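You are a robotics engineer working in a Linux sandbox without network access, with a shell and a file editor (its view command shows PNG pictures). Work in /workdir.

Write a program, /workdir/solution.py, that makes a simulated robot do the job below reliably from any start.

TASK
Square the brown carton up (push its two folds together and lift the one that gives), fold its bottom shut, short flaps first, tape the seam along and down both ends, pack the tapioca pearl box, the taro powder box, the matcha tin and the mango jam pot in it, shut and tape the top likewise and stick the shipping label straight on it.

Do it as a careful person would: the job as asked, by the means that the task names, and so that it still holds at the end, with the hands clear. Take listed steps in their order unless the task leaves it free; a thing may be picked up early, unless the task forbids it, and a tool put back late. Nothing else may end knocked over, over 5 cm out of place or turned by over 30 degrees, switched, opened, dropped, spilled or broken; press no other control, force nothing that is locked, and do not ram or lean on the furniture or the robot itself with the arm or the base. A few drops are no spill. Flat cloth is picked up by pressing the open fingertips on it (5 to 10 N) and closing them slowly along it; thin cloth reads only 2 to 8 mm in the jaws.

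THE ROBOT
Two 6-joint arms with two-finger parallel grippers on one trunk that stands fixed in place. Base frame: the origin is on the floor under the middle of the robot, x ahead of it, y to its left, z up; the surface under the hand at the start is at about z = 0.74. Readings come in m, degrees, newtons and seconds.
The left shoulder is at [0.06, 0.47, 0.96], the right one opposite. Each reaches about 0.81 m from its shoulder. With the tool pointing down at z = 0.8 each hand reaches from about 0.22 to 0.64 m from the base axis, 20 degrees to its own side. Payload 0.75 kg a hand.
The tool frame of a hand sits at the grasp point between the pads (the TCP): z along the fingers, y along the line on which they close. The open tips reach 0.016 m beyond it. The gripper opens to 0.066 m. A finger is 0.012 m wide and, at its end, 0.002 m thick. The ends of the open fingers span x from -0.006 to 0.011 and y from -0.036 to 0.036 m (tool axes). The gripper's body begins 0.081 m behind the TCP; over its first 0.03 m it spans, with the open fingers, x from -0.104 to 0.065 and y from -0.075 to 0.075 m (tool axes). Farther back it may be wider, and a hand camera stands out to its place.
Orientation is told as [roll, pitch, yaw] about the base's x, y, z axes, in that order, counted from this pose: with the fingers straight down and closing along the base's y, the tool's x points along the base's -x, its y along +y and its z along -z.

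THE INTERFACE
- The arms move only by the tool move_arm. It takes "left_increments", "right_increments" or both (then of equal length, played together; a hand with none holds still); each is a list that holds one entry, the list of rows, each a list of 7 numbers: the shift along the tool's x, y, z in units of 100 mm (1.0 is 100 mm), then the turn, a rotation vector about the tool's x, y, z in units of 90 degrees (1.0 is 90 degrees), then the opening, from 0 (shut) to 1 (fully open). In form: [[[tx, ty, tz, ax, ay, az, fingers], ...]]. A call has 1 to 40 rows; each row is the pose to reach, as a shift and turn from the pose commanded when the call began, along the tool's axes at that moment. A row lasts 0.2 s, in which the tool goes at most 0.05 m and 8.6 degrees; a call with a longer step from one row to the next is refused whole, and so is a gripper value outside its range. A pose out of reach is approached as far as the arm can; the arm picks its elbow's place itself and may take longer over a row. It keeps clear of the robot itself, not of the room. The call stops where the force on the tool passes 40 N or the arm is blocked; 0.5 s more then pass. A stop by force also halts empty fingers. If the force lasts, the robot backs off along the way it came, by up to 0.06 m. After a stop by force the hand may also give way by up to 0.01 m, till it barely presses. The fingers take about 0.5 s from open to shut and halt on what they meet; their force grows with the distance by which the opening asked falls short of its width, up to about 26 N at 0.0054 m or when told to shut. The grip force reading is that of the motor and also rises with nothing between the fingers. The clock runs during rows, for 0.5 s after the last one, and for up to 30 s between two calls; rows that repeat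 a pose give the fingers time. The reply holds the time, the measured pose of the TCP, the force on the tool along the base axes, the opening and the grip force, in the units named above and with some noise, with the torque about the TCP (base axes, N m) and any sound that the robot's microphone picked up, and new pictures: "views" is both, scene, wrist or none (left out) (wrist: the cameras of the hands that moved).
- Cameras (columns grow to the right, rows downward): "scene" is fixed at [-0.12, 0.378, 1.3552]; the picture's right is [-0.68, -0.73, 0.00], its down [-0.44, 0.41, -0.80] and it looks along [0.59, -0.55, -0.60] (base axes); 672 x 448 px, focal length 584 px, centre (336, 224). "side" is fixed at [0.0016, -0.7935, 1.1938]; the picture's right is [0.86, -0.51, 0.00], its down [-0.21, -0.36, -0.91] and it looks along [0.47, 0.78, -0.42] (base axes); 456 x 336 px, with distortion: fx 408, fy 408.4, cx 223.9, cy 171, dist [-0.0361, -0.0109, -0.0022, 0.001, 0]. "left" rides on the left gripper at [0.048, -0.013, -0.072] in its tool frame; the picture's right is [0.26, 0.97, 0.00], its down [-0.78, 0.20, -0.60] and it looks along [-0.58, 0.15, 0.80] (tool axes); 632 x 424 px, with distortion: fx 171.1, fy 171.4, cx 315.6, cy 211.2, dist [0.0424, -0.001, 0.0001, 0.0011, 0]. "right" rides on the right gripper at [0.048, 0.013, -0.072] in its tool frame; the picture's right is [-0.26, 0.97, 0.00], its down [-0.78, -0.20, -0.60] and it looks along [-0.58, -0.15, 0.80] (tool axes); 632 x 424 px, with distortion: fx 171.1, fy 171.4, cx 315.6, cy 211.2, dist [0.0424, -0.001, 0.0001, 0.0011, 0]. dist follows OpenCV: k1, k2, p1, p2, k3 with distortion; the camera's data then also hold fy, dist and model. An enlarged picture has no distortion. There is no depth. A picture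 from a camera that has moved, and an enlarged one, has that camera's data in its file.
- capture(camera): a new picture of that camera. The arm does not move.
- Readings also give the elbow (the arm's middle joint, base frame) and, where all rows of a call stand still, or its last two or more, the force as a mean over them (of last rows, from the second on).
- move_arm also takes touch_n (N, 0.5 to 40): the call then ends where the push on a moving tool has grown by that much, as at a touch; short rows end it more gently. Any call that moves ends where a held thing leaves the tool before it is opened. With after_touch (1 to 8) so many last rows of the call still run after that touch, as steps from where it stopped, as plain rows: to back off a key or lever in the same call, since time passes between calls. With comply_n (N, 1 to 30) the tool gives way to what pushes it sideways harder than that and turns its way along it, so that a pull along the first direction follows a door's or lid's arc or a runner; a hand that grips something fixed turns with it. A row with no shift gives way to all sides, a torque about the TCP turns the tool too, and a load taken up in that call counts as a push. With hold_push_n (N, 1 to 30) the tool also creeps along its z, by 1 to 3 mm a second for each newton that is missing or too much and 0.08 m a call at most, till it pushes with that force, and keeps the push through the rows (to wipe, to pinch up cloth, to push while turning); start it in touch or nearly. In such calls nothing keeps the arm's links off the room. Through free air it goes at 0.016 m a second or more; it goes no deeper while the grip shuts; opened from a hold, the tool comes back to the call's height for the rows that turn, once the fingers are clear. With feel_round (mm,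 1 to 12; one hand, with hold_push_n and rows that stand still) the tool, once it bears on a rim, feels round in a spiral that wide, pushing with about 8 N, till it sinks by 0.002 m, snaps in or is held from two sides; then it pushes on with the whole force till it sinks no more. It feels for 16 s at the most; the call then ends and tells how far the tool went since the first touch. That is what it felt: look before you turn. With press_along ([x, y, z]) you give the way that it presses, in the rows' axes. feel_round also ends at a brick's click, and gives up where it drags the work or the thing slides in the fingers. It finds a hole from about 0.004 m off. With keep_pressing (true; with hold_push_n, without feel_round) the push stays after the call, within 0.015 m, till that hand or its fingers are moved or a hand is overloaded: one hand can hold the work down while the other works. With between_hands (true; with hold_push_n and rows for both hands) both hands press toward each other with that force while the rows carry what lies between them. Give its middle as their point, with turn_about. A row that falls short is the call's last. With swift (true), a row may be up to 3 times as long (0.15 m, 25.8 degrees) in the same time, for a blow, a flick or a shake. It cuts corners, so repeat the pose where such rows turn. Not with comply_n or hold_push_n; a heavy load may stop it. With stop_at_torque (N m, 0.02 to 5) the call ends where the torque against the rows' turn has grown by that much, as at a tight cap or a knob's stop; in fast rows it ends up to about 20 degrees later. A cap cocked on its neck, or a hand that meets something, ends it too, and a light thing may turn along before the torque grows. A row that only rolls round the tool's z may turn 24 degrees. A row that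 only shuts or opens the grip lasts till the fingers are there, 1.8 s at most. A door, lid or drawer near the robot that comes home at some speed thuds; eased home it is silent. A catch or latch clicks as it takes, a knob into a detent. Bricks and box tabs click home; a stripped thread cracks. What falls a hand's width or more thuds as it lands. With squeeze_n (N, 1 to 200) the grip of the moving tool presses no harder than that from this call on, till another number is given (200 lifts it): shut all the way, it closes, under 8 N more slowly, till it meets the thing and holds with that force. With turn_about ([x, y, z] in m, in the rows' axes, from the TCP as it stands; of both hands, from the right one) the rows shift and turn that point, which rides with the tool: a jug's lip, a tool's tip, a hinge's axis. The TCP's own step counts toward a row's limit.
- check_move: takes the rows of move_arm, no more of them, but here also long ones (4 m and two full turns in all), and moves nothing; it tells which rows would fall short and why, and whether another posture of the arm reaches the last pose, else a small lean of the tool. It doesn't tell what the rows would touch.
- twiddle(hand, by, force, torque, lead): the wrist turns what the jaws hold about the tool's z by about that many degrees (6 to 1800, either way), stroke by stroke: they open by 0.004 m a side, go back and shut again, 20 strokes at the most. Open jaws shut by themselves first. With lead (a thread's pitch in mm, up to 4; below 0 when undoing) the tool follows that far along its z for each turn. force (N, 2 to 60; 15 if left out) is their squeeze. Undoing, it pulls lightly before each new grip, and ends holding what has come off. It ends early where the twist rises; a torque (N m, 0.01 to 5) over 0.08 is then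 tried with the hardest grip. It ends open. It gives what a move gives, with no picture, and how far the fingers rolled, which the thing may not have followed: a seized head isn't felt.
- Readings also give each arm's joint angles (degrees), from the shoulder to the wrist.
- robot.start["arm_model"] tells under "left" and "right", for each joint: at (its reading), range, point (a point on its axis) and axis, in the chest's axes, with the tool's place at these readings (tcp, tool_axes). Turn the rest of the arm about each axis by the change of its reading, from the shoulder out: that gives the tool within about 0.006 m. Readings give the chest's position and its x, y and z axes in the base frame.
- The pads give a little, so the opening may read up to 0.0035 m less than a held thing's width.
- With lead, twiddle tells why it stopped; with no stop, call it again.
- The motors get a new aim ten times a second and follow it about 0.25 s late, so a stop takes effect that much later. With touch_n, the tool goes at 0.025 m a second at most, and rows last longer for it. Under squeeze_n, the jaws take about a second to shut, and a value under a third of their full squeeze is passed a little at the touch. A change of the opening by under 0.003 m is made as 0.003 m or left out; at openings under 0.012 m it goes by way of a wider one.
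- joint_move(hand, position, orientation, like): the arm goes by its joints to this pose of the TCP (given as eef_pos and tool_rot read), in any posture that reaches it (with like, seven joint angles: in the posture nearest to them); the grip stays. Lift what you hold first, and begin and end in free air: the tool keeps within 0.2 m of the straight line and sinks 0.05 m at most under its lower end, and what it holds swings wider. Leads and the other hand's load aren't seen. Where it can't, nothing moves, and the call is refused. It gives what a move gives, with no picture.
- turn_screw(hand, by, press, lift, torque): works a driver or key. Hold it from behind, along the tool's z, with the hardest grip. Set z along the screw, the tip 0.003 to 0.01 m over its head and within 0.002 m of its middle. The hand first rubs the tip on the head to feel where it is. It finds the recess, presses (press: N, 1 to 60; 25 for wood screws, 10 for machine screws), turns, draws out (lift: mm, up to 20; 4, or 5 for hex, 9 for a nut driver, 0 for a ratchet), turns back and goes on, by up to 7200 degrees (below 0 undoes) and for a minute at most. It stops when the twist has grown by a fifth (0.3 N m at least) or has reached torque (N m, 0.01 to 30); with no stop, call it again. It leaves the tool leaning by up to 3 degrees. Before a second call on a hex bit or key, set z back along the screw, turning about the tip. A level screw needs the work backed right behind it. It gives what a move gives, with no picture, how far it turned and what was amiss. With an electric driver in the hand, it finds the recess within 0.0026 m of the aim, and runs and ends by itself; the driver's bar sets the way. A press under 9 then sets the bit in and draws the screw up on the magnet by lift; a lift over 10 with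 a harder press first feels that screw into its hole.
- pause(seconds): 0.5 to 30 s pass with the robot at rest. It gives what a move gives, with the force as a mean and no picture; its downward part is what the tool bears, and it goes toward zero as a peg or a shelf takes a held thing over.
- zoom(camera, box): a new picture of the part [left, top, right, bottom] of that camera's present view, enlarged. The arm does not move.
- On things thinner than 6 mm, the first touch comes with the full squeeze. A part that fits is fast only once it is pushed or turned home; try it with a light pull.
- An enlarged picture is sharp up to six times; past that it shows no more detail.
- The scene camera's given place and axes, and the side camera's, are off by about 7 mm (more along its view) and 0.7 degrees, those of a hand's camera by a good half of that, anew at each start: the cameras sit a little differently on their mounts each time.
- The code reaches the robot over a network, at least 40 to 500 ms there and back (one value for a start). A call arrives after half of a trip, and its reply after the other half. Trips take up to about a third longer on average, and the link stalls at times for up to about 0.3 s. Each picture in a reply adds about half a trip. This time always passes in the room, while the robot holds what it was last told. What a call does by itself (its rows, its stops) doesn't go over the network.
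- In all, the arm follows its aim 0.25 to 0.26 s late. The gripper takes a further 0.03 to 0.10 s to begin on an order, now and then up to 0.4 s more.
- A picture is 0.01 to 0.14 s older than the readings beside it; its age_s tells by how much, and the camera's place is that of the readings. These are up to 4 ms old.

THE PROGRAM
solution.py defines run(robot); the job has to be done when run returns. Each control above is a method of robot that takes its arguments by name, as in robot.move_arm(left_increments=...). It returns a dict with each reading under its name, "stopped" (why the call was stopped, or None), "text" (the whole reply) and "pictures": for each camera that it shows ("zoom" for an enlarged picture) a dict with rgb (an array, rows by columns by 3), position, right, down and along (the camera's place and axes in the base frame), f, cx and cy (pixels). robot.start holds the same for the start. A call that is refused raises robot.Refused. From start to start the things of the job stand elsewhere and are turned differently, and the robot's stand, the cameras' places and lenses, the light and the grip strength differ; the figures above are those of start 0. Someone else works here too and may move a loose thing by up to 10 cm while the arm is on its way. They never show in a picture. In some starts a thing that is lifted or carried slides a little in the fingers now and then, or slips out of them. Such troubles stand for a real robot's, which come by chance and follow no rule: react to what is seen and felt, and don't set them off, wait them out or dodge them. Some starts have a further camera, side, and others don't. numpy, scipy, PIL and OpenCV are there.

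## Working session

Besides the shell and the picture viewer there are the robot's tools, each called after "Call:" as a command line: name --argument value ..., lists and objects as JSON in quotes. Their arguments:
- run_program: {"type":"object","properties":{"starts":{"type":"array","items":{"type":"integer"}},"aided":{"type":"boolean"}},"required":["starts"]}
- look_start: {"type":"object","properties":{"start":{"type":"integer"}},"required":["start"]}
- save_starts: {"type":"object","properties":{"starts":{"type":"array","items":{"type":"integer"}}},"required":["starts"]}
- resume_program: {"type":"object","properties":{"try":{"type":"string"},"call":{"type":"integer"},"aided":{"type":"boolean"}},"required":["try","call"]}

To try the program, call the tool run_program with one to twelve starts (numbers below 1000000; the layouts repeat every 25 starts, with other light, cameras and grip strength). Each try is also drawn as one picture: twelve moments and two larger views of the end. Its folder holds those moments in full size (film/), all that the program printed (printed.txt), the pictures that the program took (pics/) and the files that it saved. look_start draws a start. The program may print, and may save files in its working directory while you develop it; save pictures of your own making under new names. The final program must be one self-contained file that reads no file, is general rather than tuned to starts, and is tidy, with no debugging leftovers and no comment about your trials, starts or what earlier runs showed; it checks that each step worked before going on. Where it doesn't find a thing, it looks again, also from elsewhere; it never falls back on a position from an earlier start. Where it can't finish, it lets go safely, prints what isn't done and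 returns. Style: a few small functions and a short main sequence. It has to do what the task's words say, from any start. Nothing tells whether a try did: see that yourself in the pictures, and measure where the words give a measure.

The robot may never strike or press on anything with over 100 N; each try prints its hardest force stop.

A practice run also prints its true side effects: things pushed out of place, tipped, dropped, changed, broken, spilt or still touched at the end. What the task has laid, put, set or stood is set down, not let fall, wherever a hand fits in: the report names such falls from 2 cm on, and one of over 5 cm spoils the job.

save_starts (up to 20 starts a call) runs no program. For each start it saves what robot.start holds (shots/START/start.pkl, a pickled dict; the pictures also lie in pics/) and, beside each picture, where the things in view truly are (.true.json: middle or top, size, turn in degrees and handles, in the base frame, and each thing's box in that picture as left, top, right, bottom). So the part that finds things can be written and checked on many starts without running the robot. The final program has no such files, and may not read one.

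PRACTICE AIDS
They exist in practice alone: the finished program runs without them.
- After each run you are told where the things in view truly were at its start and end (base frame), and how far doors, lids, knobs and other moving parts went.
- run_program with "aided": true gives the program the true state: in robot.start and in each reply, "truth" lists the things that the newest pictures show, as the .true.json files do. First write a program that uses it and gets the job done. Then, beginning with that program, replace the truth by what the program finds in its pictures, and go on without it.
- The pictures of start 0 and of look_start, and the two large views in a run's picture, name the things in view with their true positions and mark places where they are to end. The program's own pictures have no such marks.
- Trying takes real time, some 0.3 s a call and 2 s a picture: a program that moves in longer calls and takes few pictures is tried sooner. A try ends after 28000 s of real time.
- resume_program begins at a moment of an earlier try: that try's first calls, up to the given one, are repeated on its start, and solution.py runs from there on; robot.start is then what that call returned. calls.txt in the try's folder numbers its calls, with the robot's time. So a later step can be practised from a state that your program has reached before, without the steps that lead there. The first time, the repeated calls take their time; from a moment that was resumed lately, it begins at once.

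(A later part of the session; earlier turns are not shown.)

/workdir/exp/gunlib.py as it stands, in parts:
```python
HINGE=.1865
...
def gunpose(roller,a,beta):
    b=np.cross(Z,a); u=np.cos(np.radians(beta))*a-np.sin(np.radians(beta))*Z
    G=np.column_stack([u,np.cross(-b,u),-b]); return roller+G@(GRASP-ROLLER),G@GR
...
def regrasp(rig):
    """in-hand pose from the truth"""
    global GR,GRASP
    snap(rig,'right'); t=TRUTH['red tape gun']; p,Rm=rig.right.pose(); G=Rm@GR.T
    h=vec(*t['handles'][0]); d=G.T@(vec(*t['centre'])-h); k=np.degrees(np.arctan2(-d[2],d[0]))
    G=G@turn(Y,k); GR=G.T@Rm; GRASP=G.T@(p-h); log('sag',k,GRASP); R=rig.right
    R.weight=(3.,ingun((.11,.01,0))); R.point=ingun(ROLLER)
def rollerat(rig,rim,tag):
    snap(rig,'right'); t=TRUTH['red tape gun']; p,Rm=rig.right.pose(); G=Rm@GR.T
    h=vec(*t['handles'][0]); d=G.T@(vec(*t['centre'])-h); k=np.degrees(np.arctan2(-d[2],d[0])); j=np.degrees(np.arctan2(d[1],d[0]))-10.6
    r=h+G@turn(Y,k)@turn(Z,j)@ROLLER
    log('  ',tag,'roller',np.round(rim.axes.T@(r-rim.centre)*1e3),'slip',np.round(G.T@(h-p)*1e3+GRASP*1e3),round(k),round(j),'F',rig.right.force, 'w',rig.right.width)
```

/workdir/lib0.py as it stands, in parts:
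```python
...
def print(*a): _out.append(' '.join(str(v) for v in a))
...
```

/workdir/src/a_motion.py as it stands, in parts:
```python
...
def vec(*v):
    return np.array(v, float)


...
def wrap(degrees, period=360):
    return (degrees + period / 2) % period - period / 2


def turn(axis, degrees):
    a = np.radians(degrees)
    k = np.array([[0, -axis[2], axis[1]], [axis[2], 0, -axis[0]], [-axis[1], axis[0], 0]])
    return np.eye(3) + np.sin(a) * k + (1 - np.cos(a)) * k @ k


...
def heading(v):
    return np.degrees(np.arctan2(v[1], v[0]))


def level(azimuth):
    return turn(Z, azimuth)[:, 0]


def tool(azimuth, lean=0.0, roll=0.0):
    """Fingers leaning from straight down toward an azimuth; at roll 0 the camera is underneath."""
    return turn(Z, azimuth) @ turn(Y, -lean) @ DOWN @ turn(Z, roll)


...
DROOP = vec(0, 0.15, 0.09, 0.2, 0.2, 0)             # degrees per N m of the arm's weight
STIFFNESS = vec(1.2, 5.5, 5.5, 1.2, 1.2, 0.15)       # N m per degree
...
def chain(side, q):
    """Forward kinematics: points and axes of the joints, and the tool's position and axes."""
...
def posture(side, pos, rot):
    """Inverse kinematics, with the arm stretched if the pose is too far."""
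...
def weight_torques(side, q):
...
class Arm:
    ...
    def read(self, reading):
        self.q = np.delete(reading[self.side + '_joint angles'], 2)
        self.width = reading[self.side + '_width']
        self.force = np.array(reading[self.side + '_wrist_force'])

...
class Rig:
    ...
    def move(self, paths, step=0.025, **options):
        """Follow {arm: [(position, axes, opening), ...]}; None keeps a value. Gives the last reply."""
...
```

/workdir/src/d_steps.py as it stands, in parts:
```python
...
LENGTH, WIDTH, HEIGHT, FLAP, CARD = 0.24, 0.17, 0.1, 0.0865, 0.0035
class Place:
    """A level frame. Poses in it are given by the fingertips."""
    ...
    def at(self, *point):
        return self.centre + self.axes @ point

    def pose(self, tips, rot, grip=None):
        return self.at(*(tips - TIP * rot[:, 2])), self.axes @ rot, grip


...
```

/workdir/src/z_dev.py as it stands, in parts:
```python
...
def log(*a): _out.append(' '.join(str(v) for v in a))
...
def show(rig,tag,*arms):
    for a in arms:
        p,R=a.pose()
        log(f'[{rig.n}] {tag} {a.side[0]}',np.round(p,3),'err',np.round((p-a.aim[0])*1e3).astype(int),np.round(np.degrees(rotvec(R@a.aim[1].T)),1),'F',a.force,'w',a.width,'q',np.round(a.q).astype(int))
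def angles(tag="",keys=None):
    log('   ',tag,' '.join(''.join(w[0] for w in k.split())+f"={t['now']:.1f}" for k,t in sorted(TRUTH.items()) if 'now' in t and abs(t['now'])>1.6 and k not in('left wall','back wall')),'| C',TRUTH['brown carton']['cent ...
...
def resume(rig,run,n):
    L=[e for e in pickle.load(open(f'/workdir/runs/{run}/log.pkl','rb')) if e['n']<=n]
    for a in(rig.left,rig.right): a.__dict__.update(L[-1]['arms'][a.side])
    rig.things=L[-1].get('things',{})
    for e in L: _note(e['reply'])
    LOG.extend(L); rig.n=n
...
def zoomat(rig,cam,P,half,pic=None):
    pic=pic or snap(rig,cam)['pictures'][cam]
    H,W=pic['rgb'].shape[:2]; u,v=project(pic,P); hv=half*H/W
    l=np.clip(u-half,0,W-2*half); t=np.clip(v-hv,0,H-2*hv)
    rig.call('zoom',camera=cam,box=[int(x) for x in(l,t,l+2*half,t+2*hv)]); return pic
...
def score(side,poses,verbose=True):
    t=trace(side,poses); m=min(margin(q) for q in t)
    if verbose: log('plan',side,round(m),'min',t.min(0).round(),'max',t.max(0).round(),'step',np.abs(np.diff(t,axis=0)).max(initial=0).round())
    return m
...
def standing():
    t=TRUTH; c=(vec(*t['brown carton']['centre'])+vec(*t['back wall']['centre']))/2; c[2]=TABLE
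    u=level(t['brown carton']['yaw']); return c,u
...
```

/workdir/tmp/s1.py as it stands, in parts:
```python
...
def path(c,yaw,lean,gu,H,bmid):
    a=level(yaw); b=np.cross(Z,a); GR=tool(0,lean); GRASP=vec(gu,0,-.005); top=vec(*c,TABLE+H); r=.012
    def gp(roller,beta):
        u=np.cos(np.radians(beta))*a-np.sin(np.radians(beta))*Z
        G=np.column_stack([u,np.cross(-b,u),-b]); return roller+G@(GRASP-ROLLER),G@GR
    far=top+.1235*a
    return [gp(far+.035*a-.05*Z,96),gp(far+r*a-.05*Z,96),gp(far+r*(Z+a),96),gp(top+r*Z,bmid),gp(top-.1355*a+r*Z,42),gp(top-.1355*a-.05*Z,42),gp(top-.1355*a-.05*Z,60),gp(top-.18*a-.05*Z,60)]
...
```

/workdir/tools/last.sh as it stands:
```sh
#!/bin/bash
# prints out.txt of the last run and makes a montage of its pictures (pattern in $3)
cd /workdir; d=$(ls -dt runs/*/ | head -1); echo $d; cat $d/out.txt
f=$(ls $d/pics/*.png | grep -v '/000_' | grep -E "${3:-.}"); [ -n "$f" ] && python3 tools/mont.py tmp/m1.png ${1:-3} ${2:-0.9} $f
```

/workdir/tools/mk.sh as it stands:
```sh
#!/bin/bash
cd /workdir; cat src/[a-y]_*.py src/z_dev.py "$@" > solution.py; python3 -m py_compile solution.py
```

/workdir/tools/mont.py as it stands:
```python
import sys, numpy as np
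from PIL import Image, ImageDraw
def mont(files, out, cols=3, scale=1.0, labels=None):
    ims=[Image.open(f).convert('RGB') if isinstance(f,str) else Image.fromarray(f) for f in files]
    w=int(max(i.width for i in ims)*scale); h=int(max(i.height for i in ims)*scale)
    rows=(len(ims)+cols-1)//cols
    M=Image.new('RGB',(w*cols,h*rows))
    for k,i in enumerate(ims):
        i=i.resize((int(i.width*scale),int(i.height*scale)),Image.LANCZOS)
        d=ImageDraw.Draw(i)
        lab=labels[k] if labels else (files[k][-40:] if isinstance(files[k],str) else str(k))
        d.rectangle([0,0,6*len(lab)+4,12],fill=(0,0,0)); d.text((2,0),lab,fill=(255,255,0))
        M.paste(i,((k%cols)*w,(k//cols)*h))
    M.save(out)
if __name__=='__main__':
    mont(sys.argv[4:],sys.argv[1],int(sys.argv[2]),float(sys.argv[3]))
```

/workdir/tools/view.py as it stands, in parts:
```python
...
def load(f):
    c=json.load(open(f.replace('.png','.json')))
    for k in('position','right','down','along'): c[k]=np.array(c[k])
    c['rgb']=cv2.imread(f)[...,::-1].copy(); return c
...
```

Call:
resume_program --try "046_start9" --call 157 --aided true

```text
start 9: the program ran to its end; ended at 408 s after 33 calls; force stops 0; side effects: parcel front bottom is still touched; parcel gun is still touched; picture: runs/049_start9/film.png
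truly, at the start (base frame, m): brown carton middle [0.39, -0.105, 0.742], turned -90.0 degrees; tapioca pearl box middle [0.25, 0.088, 0.76], turned -162.0 degrees; brown carton inside top [0.345, -0.105, 0.828], turned -90.0 degrees; taro powder box middle [0.399, 0.269, 0.758], turned 6.0 degrees; matcha tin middle [0.445, 0.09, 0.76], turned -90.0 degrees; mango jam pot middle [0.379, 0.181, 0.76], turned -120.0 degrees; shipping label middle [0.555, 0.14, 0.815], turned -90.0 degrees; brown carton left bottom flap middle [0.3, -0.07, 0.749], turned to 0.0 degrees (shut 90.0, open 0.0); brown carton front bottom flap middle [0.296, -0.105, 0.742], turned to 0.0 degrees (shut 90.0, open 0.0); brown carton left wall middle [0.39, -0.07, 0.749], turned to 2.0 degrees (shut 90.0, open 0.0); label feeder middle [0.581, 0.14, 0.777], turned -90.0 degrees; brown carton back bottom flap middle [0.296, -0.275, 0.752], turned to 0.0 degrees (shut 90.0, open 0.0); brown carton left top flap middle [0.48, -0.07, 0.749], turned to 0.0 degrees (shut 90.0, open 0.0); brown carton back wall middle [0.39, -0.275, 0.752], turned to 178.0 degrees (shut 90.0, open 0.0); brown carton front top flap middle [0.484, -0.105, 0.742], turned to 0.0 degrees (shut 90.0, open 0.0); brown carton right bottom flap middle [0.3, -0.31, 0.745], turned to -0.0 degrees (shut 90.0, open 0.0)
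truly, at the end (base frame, m): brown carton middle [0.435, -0.071, 0.876], turned 161.0 degrees; tapioca pearl box middle [0.25, 0.088, 0.76], turned -162.0 degrees; brown carton inside top [0.407, -0.153, 0.921], turned 161.0 degrees; taro powder box middle [0.399, 0.269, 0.758], turned 6.0 degrees; matcha tin middle [0.445, 0.09, 0.76], turned -90.0 degrees; mango jam pot middle [0.379, 0.181, 0.76], turned -120.0 degrees; shipping label middle [0.555, 0.14, 0.815], turned -90.0 degrees; brown carton front bottom flap middle [0.421, -0.112, 0.927], turned to 90.3 degrees (shut 90.0, open 0.0); red tape gun middle [0.126, -0.057, 0.927], turned -20.0 degrees; brown carton left bottom flap middle [0.48, -0.178, 0.923], turned to 90.0 degrees (shut 90.0, open 0.0); brown carton right bottom flap middle [0.331, -0.128, 0.923], turned to 90.1 degrees (shut 90.0, open 0.0); brown carton back bottom flap middle [0.39, -0.194, 0.927], turned to 90.0 degrees (shut 90.0, open 0.0); brown carton right wall middle [0.29, -0.113, 0.876], turned to 89.1 degrees (shut 90.0, open 0.0); brown carton left wall middle [0.521, -0.193, 0.876], turned to 89.1 degrees (shut 90.0, open 0.0); brown carton front top flap middle [0.435, -0.071, 0.783], turned to -0.0 degrees (shut 90.0, open 0.0); brown carton back wall middle [0.376, -0.234, 0.876], turned to 90.9 degrees (shut 90.0, open 0.0)
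truly, parts that move: brown carton left bottom flap turns from 90 (shut) to 0 (open) degrees: 0 at the start, 0 to 90.5 on the way, 90 at the end; brown carton front bottom flap turns from 90 (shut) to 0 (open) degrees: 0 at the start, 0 to 90.3 on the way, 90.3 at the end; brown carton left wall turns from 90 (shut) to 0 (open) degrees: 2 at the start, 2 to 89.1 on the way, 89.1 at the end; brown carton back bottom flap turns from 90 (shut) to 0 (open) degrees: 0 at the start, 0 to 90.3 on the way, 90 at the end; brown carton left top flap turns from 90 (shut) to 0 (open) degrees: 0 at the start, 0 to 0 on the way, 0 at the end; brown carton back wall turns from 90 (shut) to 0 (open) degrees: 178 at the start, 90.9 to 178 on the way, 90.9 at the end; brown carton front top flap turns from 90 (shut) to 0 (open) degrees: 0 at the start, -0.3 to 0 on the way, -0 at the end; brown carton right bottom flap turns from 90 (shut) to 0 (open) degrees: -0 at the start, -0 to 90.5 on the way, 90.1 at the end
```

```bash
cd /workdir && tools/last.sh 2 1.0 'zoom'
```

```text
runs/049_start9/
sag 16.45291136232839 [ 0.0349 -0.0007 -0.0092]
plan right 31 min [ 99.  -3. 107. -87.  66.  32.] max [113.  39. 114. -61.  92.  57.] step 6.0
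   tilt roller [-109.   -4.   11.] slip [ 1.  1. -1.] -1 2 F [-0.1  0.2  2.1] w 0.0219
   edge roller [-145.   -8.   -7.] slip [ 1.  3. -1.] -1 -1 F [ 1.3 -4.2 -3.8] w 0.0216
   over roller [-140.  -10.  -16.] slip [ 1.  2. -2.] -1 -1 F [-0.4  0.2 -1.7] w 0.0218
   in roller [-138.   -7.  -25.] slip [ 2.  6. -1.] 0 -4 F [-3.9  0.7 -1.2] w 0.0221
   up roller [-138.   -7.  -20.] slip [ 3.  7. -1.] 0 -6 F [-1.9  2.9 -7. ] w 0.0226
   up roller [-137.   -6.   -9.] slip [3. 9. 0.] 0 -6 F [-2.4  2.3 -6.6] w 0.0226
   down roller [-138.   -7.  -77.] slip [ 2.  6. -1.] 0 -6 F [-3.4  2.4 -2.1] w 0.0226
   tilt roller [-138.   -2.  -81.] slip [ 3.  8. -2.] 0 -7 F [-2.  -2.  -3.2] w 0.0231
[177] TEXT heard: snap, rip
   up roller [-137.   -2.  -49.] slip [ 4.  8. -1.] -1 -6 F [-5.   5.5 -8.3] w 0.0231
[181] TEXT heard: rip
   up roller [-138.   -2.  -20.] slip [ 4.  8. -2.] -1 -7 F [-3.4  1.9 -8.7] w 0.0231
[183] TEXT heard: rip
   down roller [-137.   -2.  -84.] slip [ 3.  7. -1.] 0 -6 F [-2.3 -2.2 -2. ] w 0.023
   off roller [-168.   -4.  -80.] slip [ 4.  8. -2.] -1 -7 F [ 1.5 -3.4 -2. ] w 0.023
```

View /workdir/tmp/m1.png

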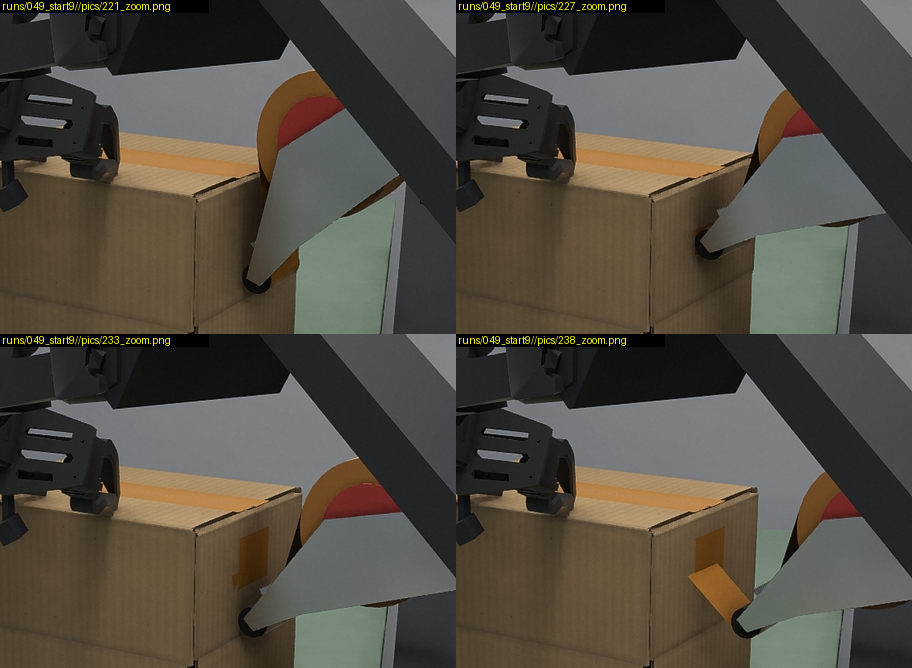

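```bash
cd /workdir && cat tools/dev.py | head -20; cat > tmp/f1.py <<'EOF'
import pickle,sys
exec(open('/workdir/src/a_motion.py').read())
np.set_printoptions(precision=2,suppress=True,linewidth=200)
a=level(-19)
for run,first in(('045',132),('046',157),('047',158),('048',158),('049',158)):
    L=pickle.load(open(f'/workdir/runs/{run}_start9/log.pkl','rb')); print(run)
    for e in L:
        if e['n']<first or e['name']!='move_arm' or 'right_increments' not in e['args']: continue
        A=e['arms']['right']; r=e['reply']; q=A['q']; qs=posture('right',*A['sent'])
        P,ax,pos,rot=chain('right',q); F=np.array(r['right_wrist_force']); T=np.array(r['right_ft_torque'])
        tau=(np.cross(pos-P,F)*ax).sum(1)+ax@T
        P,ax,pos,rot=chain('right',q+A['offset']); pt=pos+rot@A['point']; J=np.cross(ax,pt-P)
        d=(qs+DROOP*weight_torques('right',q)-q)*STIFFNESS-(np.cross(pos+rot@A['weight'][1]-P,3*Z)*ax).sum(1)
        print(e['n'],'push',np.round([A['push']@a,A['push'][2]],1),'Na(read) %.1f Na(defl) %.1f'%(-tau[0]/(J[0]@a),d[0]/(J[0]@a)),'tau',-tau,'defl',d,'w',r['right_width'],[l for l in r['text'].split('\n') if 'heard' in l])
EOF
python3 tmp/f1.py
```

```text
import sys,glob,pickle,json
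src=''.join(open(f).read() for f in sorted(glob.glob('/workdir/src/[a-y]_*.py')))
exec(compile(src,'src','exec'))
np.set_printoptions(precision=3, suppress=True, linewidth=200)
def getlog(run): return pickle.load(open(f'/workdir/runs/{run}/log.pkl','rb'))
def loadpic(f):
    c=json.load(open(f.replace('.png','.json')))
    for k in('position','right','down','along'): c[k]=np.array(c[k])
    c['rgb']=cv2.imread(f)[...,::-1].copy(); return c
045
133 push [0. 0.] Na(read) 0.9 Na(defl) -0.5 tau [-0.37 -3.15 -3.52  0.6  -2.21 -0.07] defl [ 0.21  4.37 -2.71  0.13  0.22 -0.  ] w 0.0218 []
135 push [-2.  0.] Na(read) -3.9 Na(defl) -2.4 tau [ 1.58 -1.46  1.5   0.46  2.57  0.23] defl [ 0.96 -9.37  6.65  0.53 -0.43  0.14] w 0.0218 []
137 push [-2.  1.] Na(read) 0.8 Na(defl) -2.4 tau [-0.3  -2.83 -2.51  0.7  -1.54  0.24] defl [ 0.96  4.86 -2.71  0.47  0.21  0.28] w 0.0218 []
139 push [-1.  1.] Na(read) -2.6 Na(defl) -1.0 tau [ 1.06 -0.38  1.51  0.    1.94 -0.09] defl [ 0.4  -6.16  6.17  0.01 -0.5  -0.06] w 0.0218 ['heard: rip']
143 push [-1. -3.] Na(read) -3.1 Na(defl) -1.3 tau [ 1.27  1.96  2.99 -0.3   2.08 -0.1 ] defl [ 0.52 -0.5   6.18 -0.42 -0.17 -0.08] w 0.0218 []
145 push [-1.5 -4. ] Na(read) -2.3 Na(defl) -1.4 tau [ 0.93  2.4   3.47 -0.27  1.71  0.01] defl [ 0.57  1.27  4.74 -0.32  0.36  0.08] w 0.0218 ['heard: rip']
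147 push [-1.5 -4. ] Na(read) -2.0 Na(defl) -1.2 tau [ 0.82  2.05  3.13 -0.22  1.41 -0.05] defl [ 0.5  -0.63  8.09  0.1  -0.21  0.03] w 0.0218 ['heard: rip, rip']
046
157 push [-1.5 -4. ] Na(read) 0.1 Na(defl) -0.9 tau [-0.06  0.95  0.57  0.53 -0.09  0.23] defl [0.39 4.01 2.35 0.65 0.28 0.35] w 0.0219 ['heard: rip, rip, rip, rip']
159 push [ 1. -1.] Na(read) 2.4 Na(defl) 2.0 tau [-0.98  2.08  2.14  1.34 -0.11  0.37] defl [-0.84  5.36  5.06  1.35 -0.55  0.56] w 0.0219 []
161 push [ 3. -1.] Na(read) 1.5 Na(defl) 1.4 tau [-0.61  2.29  2.54  2.52 -0.51  0.96] defl [-0.57  5.79  6.36  2.03 -1.2   1.16] w 0.0262 ['heard: rip']
165 push [3. 0.] Na(read) 1.8 Na(defl) 2.0 tau [-0.73  0.87  1.15  1.7  -0.16  0.91] defl [-0.85  0.8   1.93  2.83 -0.9   0.76] w 0.0269 []
167 push [3. 0.] Na(read) 1.6 Na(defl) 1.9 tau [-0.68  2.56  2.72  2.02  0.12  0.94] defl [-0.8   2.12  2.8   2.79 -0.09  0.79] w 0.0274 []
169 push [3. 0.] Na(read) 1.5 Na(defl) 2.1 tau [-0.62  3.42  3.46  2.01  0.48  1.04] defl [-0.89  5.87  3.72  2.97  0.43  0.79] w 0.0279 []
171 push [3. 0.] Na(read) 1.2 Na(defl) 3.2 tau [-0.51  5.45  5.62  1.93  1.42  1.08] defl [-1.35  7.81  6.77  3.06  0.92  0.8 ] w 0.0284 []
175 push [0. 0.] Na(read) -1.3 Na(defl) 0.4 tau [ 0.54 -0.94 -1.01 -0.07 -0.22 -0.11] defl [-0.16  1.48  1.71 -0.29 -0.07 -0.06] w 0.0211 ['heard: snap']
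047
159 push [-3. -3.] Na(read) -1.4 Na(defl) -0.1 tau [ 0.6  -0.88 -1.8  -1.05 -0.43 -0.22] defl [ 0.03  2.66 -1.69 -1.09  0.   -0.01] w 0.0218 []
161 push [-1. -3.] Na(read) 0.2 Na(defl) 0.2 tau [-0.1  -0.36 -0.35 -0.59  0.08 -0.23] defl [-0.07  2.56  3.16 -0.96 -0.56  0.06] w 0.0218 []
163 push [ 2. -2.] Na(read) 2.7 Na(defl) 1.7 tau [-1.1  -1.32  0.05 -0.82  0.94 -0.35] defl [-0.69 -1.65  1.87 -0.88 -0.29 -0.09] w 0.0218 []
165 push [ 3. -2.] Na(read) 2.8 Na(defl) 2.1 tau [-1.12 -0.22  0.2  -0.83  0.7  -0.47] defl [-0.86  2.96  2.54 -1.19 -0.25 -0.09] w 0.0219 []
169 push [3. 0.] Na(read) 5.0 Na(defl) 5.4 tau [-2.05 -1.85 -0.51 -1.21  1.16 -0.39] defl [-2.19 -4.19 -0.68 -0.36 -0.08 -0.29] w 0.0219 []
171 push [3. 0.] Na(read) 4.4 Na(defl) 6.2 tau [-1.83 -1.55 -0.7  -1.19  0.79 -0.41] defl [-2.58 -2.91 -1.62 -0.07  0.25 -0.36] w 0.0221 []
173 push [3. 0.] Na(read) 5.9 Na(defl) 7.1 tau [-2.46  0.29  0.5  -1.15  0.62 -0.39] defl [-2.97 -2.15  0.09 -0.17  0.25 -0.4 ] w 0.0223 []
177 push [ 2. -3.] Na(read) 11.3 Na(defl) 9.3 tau [-4.77  4.2   4.87 -0.8   2.26 -0.38] defl [-3.91  8.2   6.09 -0.93  0.91 -0.18] w 0.0223 ['heard: snap']
179 push [0. 0.] Na(read) -1.3 Na(defl) -0.4 tau [ 0.55 -1.66 -2.15 -0.6  -0.47 -0.17] defl [ 0.18  2.   -0.33 -0.79  0.35  0.04] w 0.0221 []
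183 push [0. 0.] Na(read) 0.9 Na(defl) 1.8 tau [-0.29 -2.21 -2.57 -0.86 -0.46 -0.13] defl [-0.59 -3.82 -4.61  0.44  0.65 -0.08] w 0.0221 []
048
159 push [-1. -4.] Na(read) 0.3 Na(defl) -0.2 tau [-0.14  0.61  0.54  0.45 -0.07  0.2 ] defl [ 0.07  3.97  2.    0.33 -0.18  0.34] w 0.0219 []
161 push [-1. -4.] Na(read) -1.7 Na(defl) -0.4 tau [ 0.69 -0.74 -1.73 -1.09 -0.31 -0.21] defl [ 0.18  3.23 -1.12 -0.62 -0.09  0.05] w 0.0216 []
163 push [ 0. -3.] Na(read) -0.0 Na(defl) -0.6 tau [ 0.01 -0.53 -0.3  -0.61  0.17 -0.25] defl [ 0.24  4.28  1.41 -0.78 -0.52  0.  ] w 0.0218 []
165 push [ 5. -2.] Na(read) 3.8 Na(defl) 3.6 tau [-1.53 -0.23  0.38 -0.86  0.8  -0.49] defl [-1.46  4.2   2.95 -1.31 -0.12 -0.16] w 0.0221 []
167 push [ 6. -2.] Na(read) 3.0 Na(defl) 3.7 tau [-1.19 -0.44  0.47 -0.8   0.95 -0.47] defl [-1.51  3.99  3.71 -1.43  0.12 -0.13] w 0.0224 []
169 push [ 6. -2.] Na(read) 2.4 Na(defl) 3.7 tau [-0.98 -0.3   0.41 -0.76  0.85 -0.51] defl [-1.51  4.37  3.32 -1.22 -0.08 -0.17] w 0.0226 []
173 push [4. 0.] Na(read) 5.0 Na(defl) 2.4 tau [-2.02 -2.27 -0.27 -1.05  1.74 -0.44] defl [-0.98 -5.89  1.63 -0.3  -0.19 -0.25] w 0.0226 []
175 push [4. 0.] Na(read) 4.3 Na(defl) 3.5 tau [-1.77 -2.07 -0.57 -1.09  1.19 -0.37] defl [-1.41 -4.23  0.09 -0.16 -0.18 -0.22] w 0.0226 []
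177 push [4. 0.] Na(read) 4.4 Na(defl) 4.3 tau [-1.8  -2.09 -1.48 -1.44  0.75 -0.37] defl [-1.75 -4.92  0.17 -0.61 -0.02 -0.23] w 0.0226 []
179 push [4. 0.] Na(read) 5.1 Na(defl) 6.7 tau [-2.12 -1.14 -0.56 -1.24  0.7  -0.39] defl [-2.77 -3.75 -0.65 -0.01 -0.03 -0.44] w 0.0226 []
185 push [ 2. -3.] Na(read) 4.5 Na(defl) 4.7 tau [-1.87  1.41  1.68 -0.47  0.8  -0.31] defl [-1.93  4.46  4.3  -0.88  0.2  -0.04] w 0.0226 ['heard: snap']
187 push [0. 0.] Na(read) -0.4 Na(defl) -0.9 tau [ 0.15 -0.64 -0.61 -0.46  0.13 -0.22] defl [ 0.37  3.06  0.99 -0.99  0.49  0.08] w 0.0224 []
189 push [0. 0.] Na(read) 0.8 Na(defl) -0.1 tau [-0.27 -1.85 -1.93 -0.88 -0.12 -0.15] defl [ 0.04 -4.77 -1.91 -0.35  0.42  0.  ] w 0.0224 []
049
159 push [-1. -4.] Na(read) 0.3 Na(defl) -0.2 tau [-0.14  0.61  0.54  0.45 -0.07  0.2 ] defl [ 0.07  3.97  2.    0.33 -0.18  0.34] w 0.0219 []
161 push [-1. -4.] Na(read) -1.7 Na(defl) -0.4 tau [ 0.69 -0.74 -1.73 -1.09 -0.31 -0.21] defl [ 0.18  3.23 -1.12 -0.62 -0.09  0.05] w 0.0216 []
163 push [ 0. -3.] Na(read) -0.0 Na(defl) -0.6 tau [ 0.01 -0.53 -0.3  -0.61  0.17 -0.25] defl [ 0.24  4.28  1.41 -0.78 -0.52  0.  ] w 0.0218 []
165 push [ 5. -2.] Na(read) 3.8 Na(defl) 3.6 tau [-1.53 -0.23  0.38 -0.86  0.8  -0.49] defl [-1.46  4.2   2.95 -1.31 -0.12 -0.16] w 0.0221 []
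167 push [5. 0.] Na(read) 2.6 Na(defl) 3.3 tau [-1.07 -2.53 -0.94 -1.54  1.56 -0.5 ] defl [-1.34 -5.63 -1.04 -1.12  0.04 -0.3 ] w 0.0226 []
169 push [4. 0.] Na(read) 3.0 Na(defl) 2.3 tau [-1.23 -2.36 -0.96 -1.39  1.36 -0.48] defl [-0.93 -5.75 -1.48 -0.52 -0.03 -0.23] w 0.0226 []
171 push [ 5. -2.] Na(read) 3.7 Na(defl) 2.1 tau [-1.48 -0.56  0.59 -0.68  1.21 -0.47] defl [-0.86  2.69  4.2  -1.27 -0.42 -0.12] w 0.0226 []
175 push [5. 0.] Na(read) 2.2 Na(defl) 3.7 tau [-0.89 -0.73 -0.26 -0.95  1.04 -0.52] defl [-1.52  3.87  0.27 -0.61  0.35 -0.25] w 0.0231 []
177 push [5. 0.] Na(read) 5.9 Na(defl) 3.7 tau [-2.42 -2.66  0.63 -0.46  2.74 -0.53] defl [-1.52 -5.84  2.72 -0.21  0.43 -0.32] w 0.0231 ['heard: snap, rip']
181 push [4. 0.] Na(read) 4.0 Na(defl) 3.0 tau [-1.63 -2.93 -0.58 -1.17  2.12 -0.53] defl [-1.22 -6.18 -0.67 -0.15  0.45 -0.27] w 0.0231 ['heard: rip']
183 push [ 5. -2.] Na(read) 2.2 Na(defl) 3.7 tau [-0.9  -0.49 -0.29 -0.67  0.45 -0.33] defl [-1.52  3.82  0.04 -0.33 -0.28 -0.04] w 0.023 ['heard: rip']
187 push [0. 0.] Na(read) -1.4 Na(defl) -0.4 tau [ 0.56 -0.59 -0.9  -0.9   0.15 -0.31] defl [ 0.17  4.43 -3.09 -0.03  0.26 -0.09] w 0.023 []
```

```bash
cd /workdir
cat >> exp/gunlib.py <<'EOF'
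def roll(rig,rim,pts,push,tag,step=.008):
    R=rig.right; a=rim.axes@X; R.push=rim.axes@push; path=[]
    for x,z,beta in pts:
        p,Rm=gunpose(rim.at(x,0,z),a,beta); w=(Rm@GR.T)[:,2]
        tq=(np.cross(Rm@R.point,-R.push)+np.cross(Rm@R.weight[1],-3*Z))@w
        path.append((p,turn(w,-9*tq)@Rm,None))
    r=rig.move({R:path},step=step); rollerat(rig,rim,tag)
    P,ax,pos,rot=chain('right',R.q); tau=np.cross(pos-P[0],vec(*r['right_wrist_force']))@ax[0]+ax[0]@vec(*r['right_ft_torque'])
    _out[-1]+=' Na %.1f q2 %.0f'%(-tau/(np.cross(ax[0],pos+rot@R.point-P[0])@a),R.q[2]); return r
EOF
cat > exp/e19.py <<'EOF'
def main(rig):
    resume(rig,'043_start9',131); L,R=rig.left,rig.right
    c,u=standing(); rim=Place(c+(HINGE+CARD)*Z,wrap(heading(u),180)); a=rim.axes@X
    regrasp(rig); E=.1235+.012
    go=lambda *k,**o:roll(rig,rim,*k,**o)
    B=88
    go([(E+.015,-.06,B)],0*X,'near')
    for f in(3,5,7):
        r=go([(E,-.06+f*.001,B)],-f*X,f'press{f}',.004)
        if 'rip' in r['text']: break
    f+=1
    go([(E,-.03,B)],-f*X+Z,'up'); go([(E,-.002,B)],-f*X+Z,'up')
    go([(E-.001,.01,B),(E-.008,.018,B),(E-.018,.017,B)],-2*X+Z,'edge')
    go([(E-.02,.012,B)],-2*X-6*Z,'down')
    go([(.07,.012,80)],-1.5*X-6*Z,'top'); go([(.01,.012,70)],-1.5*X-6*Z,'top'); zoomat(rig,'scene',rim.at(.06,0,0),110)
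    L.push=0*Z; rig.go(L); rig.go(L,L.aim[0]+.04*Z,step=.005); angles('released')
    hold=lambda y,z:rim.pose(vec(-.0,y,z),tool(-90,65),1)
    rig.go(L,L.aim[0]+.1*rim.axes@Y); rig.move({L:[hold(.13,.03),hold(.06,.015),hold(.06,0)]},step=.015); L.push=-18*Z; rig.go(L); show(rig,'hold',L)
    B=28
    go([(-.06,.012,55),(-.105,.012,40)],-1.5*X-6*Z,'top')
    go([(-.122,.012,B)],-1.5*X-5*Z,'top')
    go([(-E-.003,.002,B)],-1*X,'over')
    go([(-E,-.002,B)],7*X,'in')
    go([(-E,-.03,B)],7*X-1.5*Z,'down');go([(-E,-.06,B)],7*X-1.5*Z,'down'); zoomat(rig,'side',rim.at(-.1,0,0),80)
    go([(-E-.003,-.06,40)],1*X,'ease')
    for k,beta in((.012,50),(.02,60),(.028,70)):
        r=go([(-E-k,-.065,beta)],0*X,f'tilt{beta}')
        if 'snap' in r['text']: break
    else: go([(-E-.028,-.09,70)],-3*Z,'pull')
    go([(-E-.06,-.07,50)],0*X,'off')
    rig.go(R,R.aim[0]+.15*Z-.1*Y); zoomat(rig,'side',rim.at(-.1,0,0),80); angles()
EOF
tools/mk.sh exp/gunlib.py exp/e19.py
```

```text
(no output)
```

Call:
resume_program --try "043_start9" --call 131 --aided true

```text
start 9: the program ran to its end; ended at 414 s after 57 calls; force stops 0; side effects: parcel front bottom is still touched; parcel gun is still touched; picture: runs/050_start9/film.png
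truly, at the start (base frame, m): brown carton middle [0.39, -0.105, 0.742], turned -90.0 degrees; tapioca pearl box middle [0.25, 0.088, 0.76], turned -162.0 degrees; brown carton inside top [0.345, -0.105, 0.828], turned -90.0 degrees; taro powder box middle [0.399, 0.269, 0.758], turned 6.0 degrees; matcha tin middle [0.445, 0.09, 0.76], turned -90.0 degrees; mango jam pot middle [0.379, 0.181, 0.76], turned -120.0 degrees; shipping label middle [0.555, 0.14, 0.815], turned -90.0 degrees; brown carton left bottom flap middle [0.3, -0.07, 0.749], turned to 0.0 degrees (shut 90.0, open 0.0); brown carton front bottom flap middle [0.296, -0.105, 0.742], turned to 0.0 degrees (shut 90.0, open 0.0); brown carton left wall middle [0.39, -0.07, 0.749], turned to 2.0 degrees (shut 90.0, open 0.0); label feeder middle [0.581, 0.14, 0.777], turned -90.0 degrees; brown carton back bottom flap middle [0.296, -0.275, 0.752], turned to 0.0 degrees (shut 90.0, open 0.0); brown carton left top flap middle [0.48, -0.07, 0.749], turned to 0.0 degrees (shut 90.0, open 0.0); brown carton back wall middle [0.39, -0.275, 0.752], turned to 178.0 degrees (shut 90.0, open 0.0); brown carton front top flap middle [0.484, -0.105, 0.742], turned to 0.0 degrees (shut 90.0, open 0.0); brown carton right bottom flap middle [0.3, -0.31, 0.745], turned to -0.0 degrees (shut 90.0, open 0.0)
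truly, at the end (base frame, m): brown carton middle [0.437, -0.065, 0.876], turned 160.0 degrees; tapioca pearl box middle [0.25, 0.088, 0.76], turned -162.0 degrees; brown carton inside top [0.407, -0.146, 0.921], turned 160.0 degrees; taro powder box middle [0.399, 0.269, 0.758], turned 6.0 degrees; matcha tin middle [0.445, 0.09, 0.76], turned -90.0 degrees; mango jam pot middle [0.379, 0.181, 0.76], turned -120.0 degrees; shipping label middle [0.555, 0.14, 0.815], turned -90.0 degrees; brown carton front bottom flap middle [0.422, -0.105, 0.927], turned to 90.3 degrees (shut 90.0, open 0.0); brown carton right bottom flap middle [0.332, -0.12, 0.922], turned to 90.9 degrees (shut 90.0, open 0.0); brown carton left bottom flap middle [0.48, -0.173, 0.922], turned to 91.0 degrees (shut 90.0, open 0.0); brown carton back bottom flap middle [0.39, -0.187, 0.927], turned to 90.3 degrees (shut 90.0, open 0.0); red tape gun middle [0.164, -0.217, 1.142], turned -38.0 degrees; brown carton right wall middle [0.292, -0.105, 0.876], turned to 89.3 degrees (shut 90.0, open 0.0); brown carton left wall middle [0.521, -0.188, 0.876], turned to 89.3 degrees (shut 90.0, open 0.0); brown carton back wall middle [0.376, -0.228, 0.876], turned to 90.7 degrees (shut 90.0, open 0.0); brown carton front top flap middle [0.435, -0.069, 0.782], turned to 5.4 degrees (shut 90.0, open 0.0)
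truly, parts that move: brown carton left bottom flap turns from 90 (shut) to 0 (open) degrees: 0 at the start, 0 to 92.2 on the way, 91 at the end; brown carton front bottom flap turns from 90 (shut) to 0 (open) degrees: 0 at the start, 0 to 90.4 on the way, 90.3 at the end; brown carton left wall turns from 90 (shut) to 0 (open) degrees: 2 at the start, 2 to 89.3 on the way, 89.3 at the end; brown carton back bottom flap turns from 90 (shut) to 0 (open) degrees: 0 at the start, 0 to 90.4 on the way, 90.3 at the end; brown carton left top flap turns from 90 (shut) to 0 (open) degrees: 0 at the start, 0 to 0 on the way, 0 at the end; brown carton back wall turns from 90 (shut) to 0 (open) degrees: 178 at the start, 90.7 to 178 on the way, 90.7 at the end; brown carton front top flap turns from 90 (shut) to 0 (open) degrees: 0 at the start, -5 to 5.4 on the way, 5.4 at the end; brown carton right bottom flap turns from 90 (shut) to 0 (open) degrees: -0 at the start, -0 to 92.9 on the way, 90.9 at the end
```

```bash
cd /workdir && tools/last.sh 3 1.0 'zoom'
```

```text
runs/050_start9/
sag 16.91897299414556 [ 0.0355  0.0015 -0.0066]
   near roller [150.  -8. -69.] slip [-2.  1.  2.] 0 0 F [ 4.1  0.3 -5.4] w 0.0218 Na -2.5 q2 58
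   press3 roller [136.  -8. -63.] slip [-0. -4.  1.] -1 5 F [ 7.2  0.6 -5. ] w 0.0224 Na -4.0 q2 57
   press5 roller [135. -10. -56.] slip [ 1. -4.  2.] -1 7 F [-0.4 -3.1 -6.2] w 0.0235 Na -3.8 q2 53
   press7 roller [135. -12. -55.] slip [ 2. -6.  0.] -3 12 F [-0.1 -4.1 -7.4] w 0.0269 Na -4.6 q2 49
   up roller [134. -19. -32.] slip [ 3. -6.  0.] -4 14 F [ 0.3 -4.5 -8.3] w 0.0281 Na -5.2 q2 40
   up roller [132. -16.  -3.] slip [ 3. -5.  0.] -3 14 F [ 5.  -3.5 -4.6] w 0.0282 Na -7.1 q2 22
[145] TEXT heard: rip
   edge roller [98.  1. 12.] slip [ 6. -1.  8.] 1 1 F [9.6 4.5 2.3] w 0.0218 Na -1.1 q2 43
[147] TEXT heard: rip
   down roller [97.  1. 12.] slip [7. 0. 8.] 1 0 F [6.3 2.6 8. ] w 0.0218 Na -1.1 q2 47
[149] TEXT heard: rip
   top roller [64. -4. 12.] slip [7. 1. 8.] 1 0 F [4.7 1.  8.7] w 0.0218 Na -2.2 q2 72
[151] TEXT heard: rip, rip
   top roller [  3. -11.  12.] slip [6. 2. 7.] -1 1 F [2.5 1.6 9.1] w 0.0218 Na -0.6 q2 91
    released bbf=90.4 btf=4.8 fbf=90.4 ftf=-3.4 lbf=91.9 rbf=92.6 rw=89.3 | C [0.432, -0.078, 0.876] 160.0 90
[159] hold l [ 0.427 -0.089  0.94 ] err [-1 -1  4] [-0.5  0.1  0.4] F [ 3.9 -3.1 22.7] w 0.0658 q [ 41  55  47  71  64 -94]
[160] TEXT heard: rip, rip, rip, rip, rip
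   top roller [-95.  -9.  13.] slip [ 6. -0.  6.] -1 7 F [1.8 0.7 8.3] w 0.0235 Na -1.1 q2 108
[162] TEXT heard: rip
   top roller [-115.  -12.   12.] slip [7. 1. 6.] -2 6 F [ 0.6 -0.1  5.2] w 0.0235 Na -0.5 q2 110
   over roller [-122.  -12.   11.] slip [8. 2. 7.] -1 2 F [ 2.2 -4.7 -1.6] w 0.0223 Na -2.7 q2 110
[166] TEXT heard: snap
   in roller [-86. -18.  30.] slip [10.  5.  8.] 1 -1 F [ 0.1  1.1 -2.7] w 0.0218 Na 0.2 q2 111
   down roller [-85. -14.  12.] slip [9. 4. 7.] 1 1 F [-1.3  0.2  2.7] w 0.0219 Na 1.2 q2 113
   down roller [-75. -11.  11.] slip [9. 2. 7.] 1 6 F [-0.8 -0.1  5.6] w 0.0235 Na 0.7 q2 115
   ease roller [-79. -10.  11.] slip [8. 2. 5.] -3 11 F [-1.1  2.3  4. ] w 0.0265 Na 1.8 q2 115
   tilt50 roller [-75. -11.  11.] slip [7. 1. 5.] -5 15 F [-1.3  0.8  7.4] w 0.0294 Na 1.4 q2 114
   tilt60 roller [-69. -11.  11.] slip [7. 0. 5.] -7 17 F [-1.8  1.5 10.5] w 0.0315 Na 2.1 q2 113
   tilt70 roller [-57. -17.  13.] slip [ 5. -1.  6.] -9 21 F [-2.   1.5 13.1] w 0.0343 Na 2.5 q2 111
   pull roller [-176. -131.  -70.] slip [ 8.  4. 10.] -31 -1 F [-1.5 -1.1  1. ] w 0.0179 Na 0.4 q2 116
   off roller [-198.  -62.  -81.] slip [11.  7. 19.] -11 -4 F [ 1.4 -3.6 -4.1] w 0.0177 Na -1.8 q2 111
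     bbf=90.3 btf=4.8 fbf=90.3 ftf=5.4 lbf=91.0 rbf=90.9 rw=89.3 | C [0.437, -0.065, 0.876] 160.0 90
```

View /workdir/tmp/m1.png

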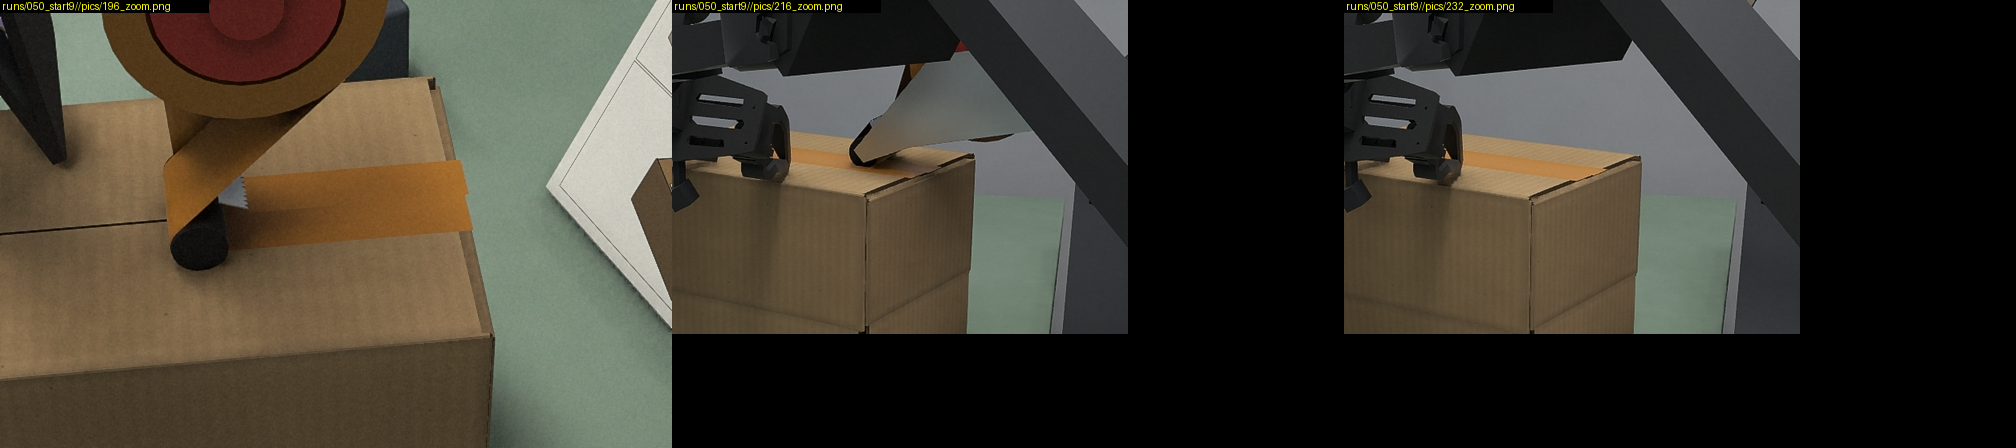

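```bash
cd /workdir && cat > exp/e20.py <<'EOF'
def main(rig):
    resume(rig,'050_start9',152); L,R=rig.left,rig.right
    c,u=standing(); rim=Place(c+(HINGE+CARD)*Z,wrap(heading(u),180)); a=rim.axes@X
    L.push=0*Z; rig.go(L); rig.go(L,L.aim[0]+.04*Z,step=.005); rig.go(L,L.aim[0]+.12*rim.axes@Y)
    p=vec(.69,.0,.98); Rm=tool(-25,75); score('left',[(p,Rm)]); rig.go(L,p,Rm); zoomat(rig,'left',rim.at(.12,0,-.03),60)
EOF
tools/mk.sh exp/gunlib.py exp/e20.py; grep -n "" runs/050_start9/calls.txt | sed -n '148,156p' | cut -c1-150
```

```text
148:148 350.5 s capture
149:149 353.6 s move_arm
150:150 353.9 s capture
151:151 357.5 s move_arm
152:152 357.9 s capture
153:153 358.5 s capture
154:154 359.1 s zoom
155:155 360.6 s move_arm
156:156 363.3 s move_arm
```

Call:
resume_program --try "050_start9" --call 152 --aided true

```text
start 9: the program ran to its end; ended at 369 s after 6 calls; force stops 0; side effects: parcel gun is still touched; picture: runs/051_start9/film.png
truly, at the start (base frame, m): brown carton middle [0.39, -0.105, 0.742], turned -90.0 degrees; tapioca pearl box middle [0.25, 0.088, 0.76], turned -162.0 degrees; brown carton inside top [0.345, -0.105, 0.828], turned -90.0 degrees; taro powder box middle [0.399, 0.269, 0.758], turned 6.0 degrees; matcha tin middle [0.445, 0.09, 0.76], turned -90.0 degrees; mango jam pot middle [0.379, 0.181, 0.76], turned -120.0 degrees; shipping label middle [0.555, 0.14, 0.815], turned -90.0 degrees; brown carton left bottom flap middle [0.3, -0.07, 0.749], turned to 0.0 degrees (shut 90.0, open 0.0); brown carton front bottom flap middle [0.296, -0.105, 0.742], turned to 0.0 degrees (shut 90.0, open 0.0); brown carton left wall middle [0.39, -0.07, 0.749], turned to 2.0 degrees (shut 90.0, open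 0.0); label feeder middle [0.581, 0.14, 0.777], turned -90.0 degrees; brown carton back bottom flap middle [0.296, -0.275, 0.752], turned to 0.0 degrees (shut 90.0, open 0.0); brown carton left top flap middle [0.48, -0.07, 0.749], turned to 0.0 degrees (shut 90.0, open 0.0); brown carton back wall middle [0.39, -0.275, 0.752], turned to 178.0 degrees (shut 90.0, open 0.0); brown carton front top flap middle [0.484, -0.105, 0.742], turned to 0.0 degrees (shut 90.0, open 0.0); brown carton right bottom flap middle [0.3, -0.31, 0.745], turned to -0.0 degrees (shut 90.0, open 0.0)
truly, at the end (base frame, m): brown carton middle [0.432, -0.077, 0.876], turned 160.0 degrees; tapioca pearl box middle [0.25, 0.088, 0.76], turned -162.0 degrees; brown carton inside top [0.403, -0.159, 0.921], turned 160.0 degrees; taro powder box middle [0.399, 0.269, 0.758], turned 6.0 degrees; matcha tin middle [0.445, 0.09, 0.76], turned -90.0 degrees; mango jam pot middle [0.379, 0.181, 0.76], turned -120.0 degrees; shipping label middle [0.555, 0.14, 0.815], turned -90.0 degrees; red tape gun middle [0.407, -0.169, 1.09], turned -19.0 degrees; brown carton front bottom flap middle [0.417, -0.118, 0.927], turned to 90.3 degrees (shut 90.0, open 0.0); brown carton back bottom flap middle [0.386, -0.199, 0.927], turned to 90.4 degrees (shut 90.0, open 0.0); brown carton right bottom flap middle [0.328, -0.132, 0.922], turned to 91.9 degrees (shut 90.0, open 0.0); brown carton left bottom flap middle [0.476, -0.185, 0.922], turned to 91.4 degrees (shut 90.0, open 0.0); label feeder middle [0.581, 0.14, 0.777], turned -90.0 degrees; brown carton left wall middle [0.516, -0.2, 0.876], turned to 89.3 degrees (shut 90.0, open 0.0); brown carton right wall middle [0.287, -0.117, 0.876], turned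 to 89.3 degrees (shut 90.0, open 0.0); brown carton back wall middle [0.371, -0.24, 0.876], turned to 90.7 degrees (shut 90.0, open 0.0)
truly, parts that move: brown carton left bottom flap turns from 90 (shut) to 0 (open) degrees: 0 at the start, 0 to 92.1 on the way, 91.4 at the end; brown carton front bottom flap turns from 90 (shut) to 0 (open) degrees: 0 at the start, 0 to 90.4 on the way, 90.3 at the end; brown carton left wall turns from 90 (shut) to 0 (open) degrees: 2 at the start, 2 to 89.3 on the way, 89.3 at the end; brown carton back bottom flap turns from 90 (shut) to 0 (open) degrees: 0 at the start, 0 to 90.4 on the way, 90.4 at the end; brown carton left top flap turns from 90 (shut) to 0 (open) degrees: 0 at the start, 0 to 0 on the way, 0 at the end; brown carton back wall turns from 90 (shut) to 0 (open) degrees: 178 at the start, 90.7 to 178 on the way, 90.7 at the end; brown carton front top flap turns from 90 (shut) to 0 (open) degrees: 0 at the start, -5 to 0 on the way, -3.2 at the end; brown carton right bottom flap turns from 90 (shut) to 0 (open) degrees: -0 at the start, -0 to 92.9 on the way, 91.9 at the end
```

```bash
cd /workdir && tools/last.sh 2 1.0 'zoom|left'
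```

```text
runs/051_start9/
plan left 3 min [ 40.  66.  23. -43.  22.  45.] max [ 40.  66.  23. -43.  22.  45.] step 0.0
```

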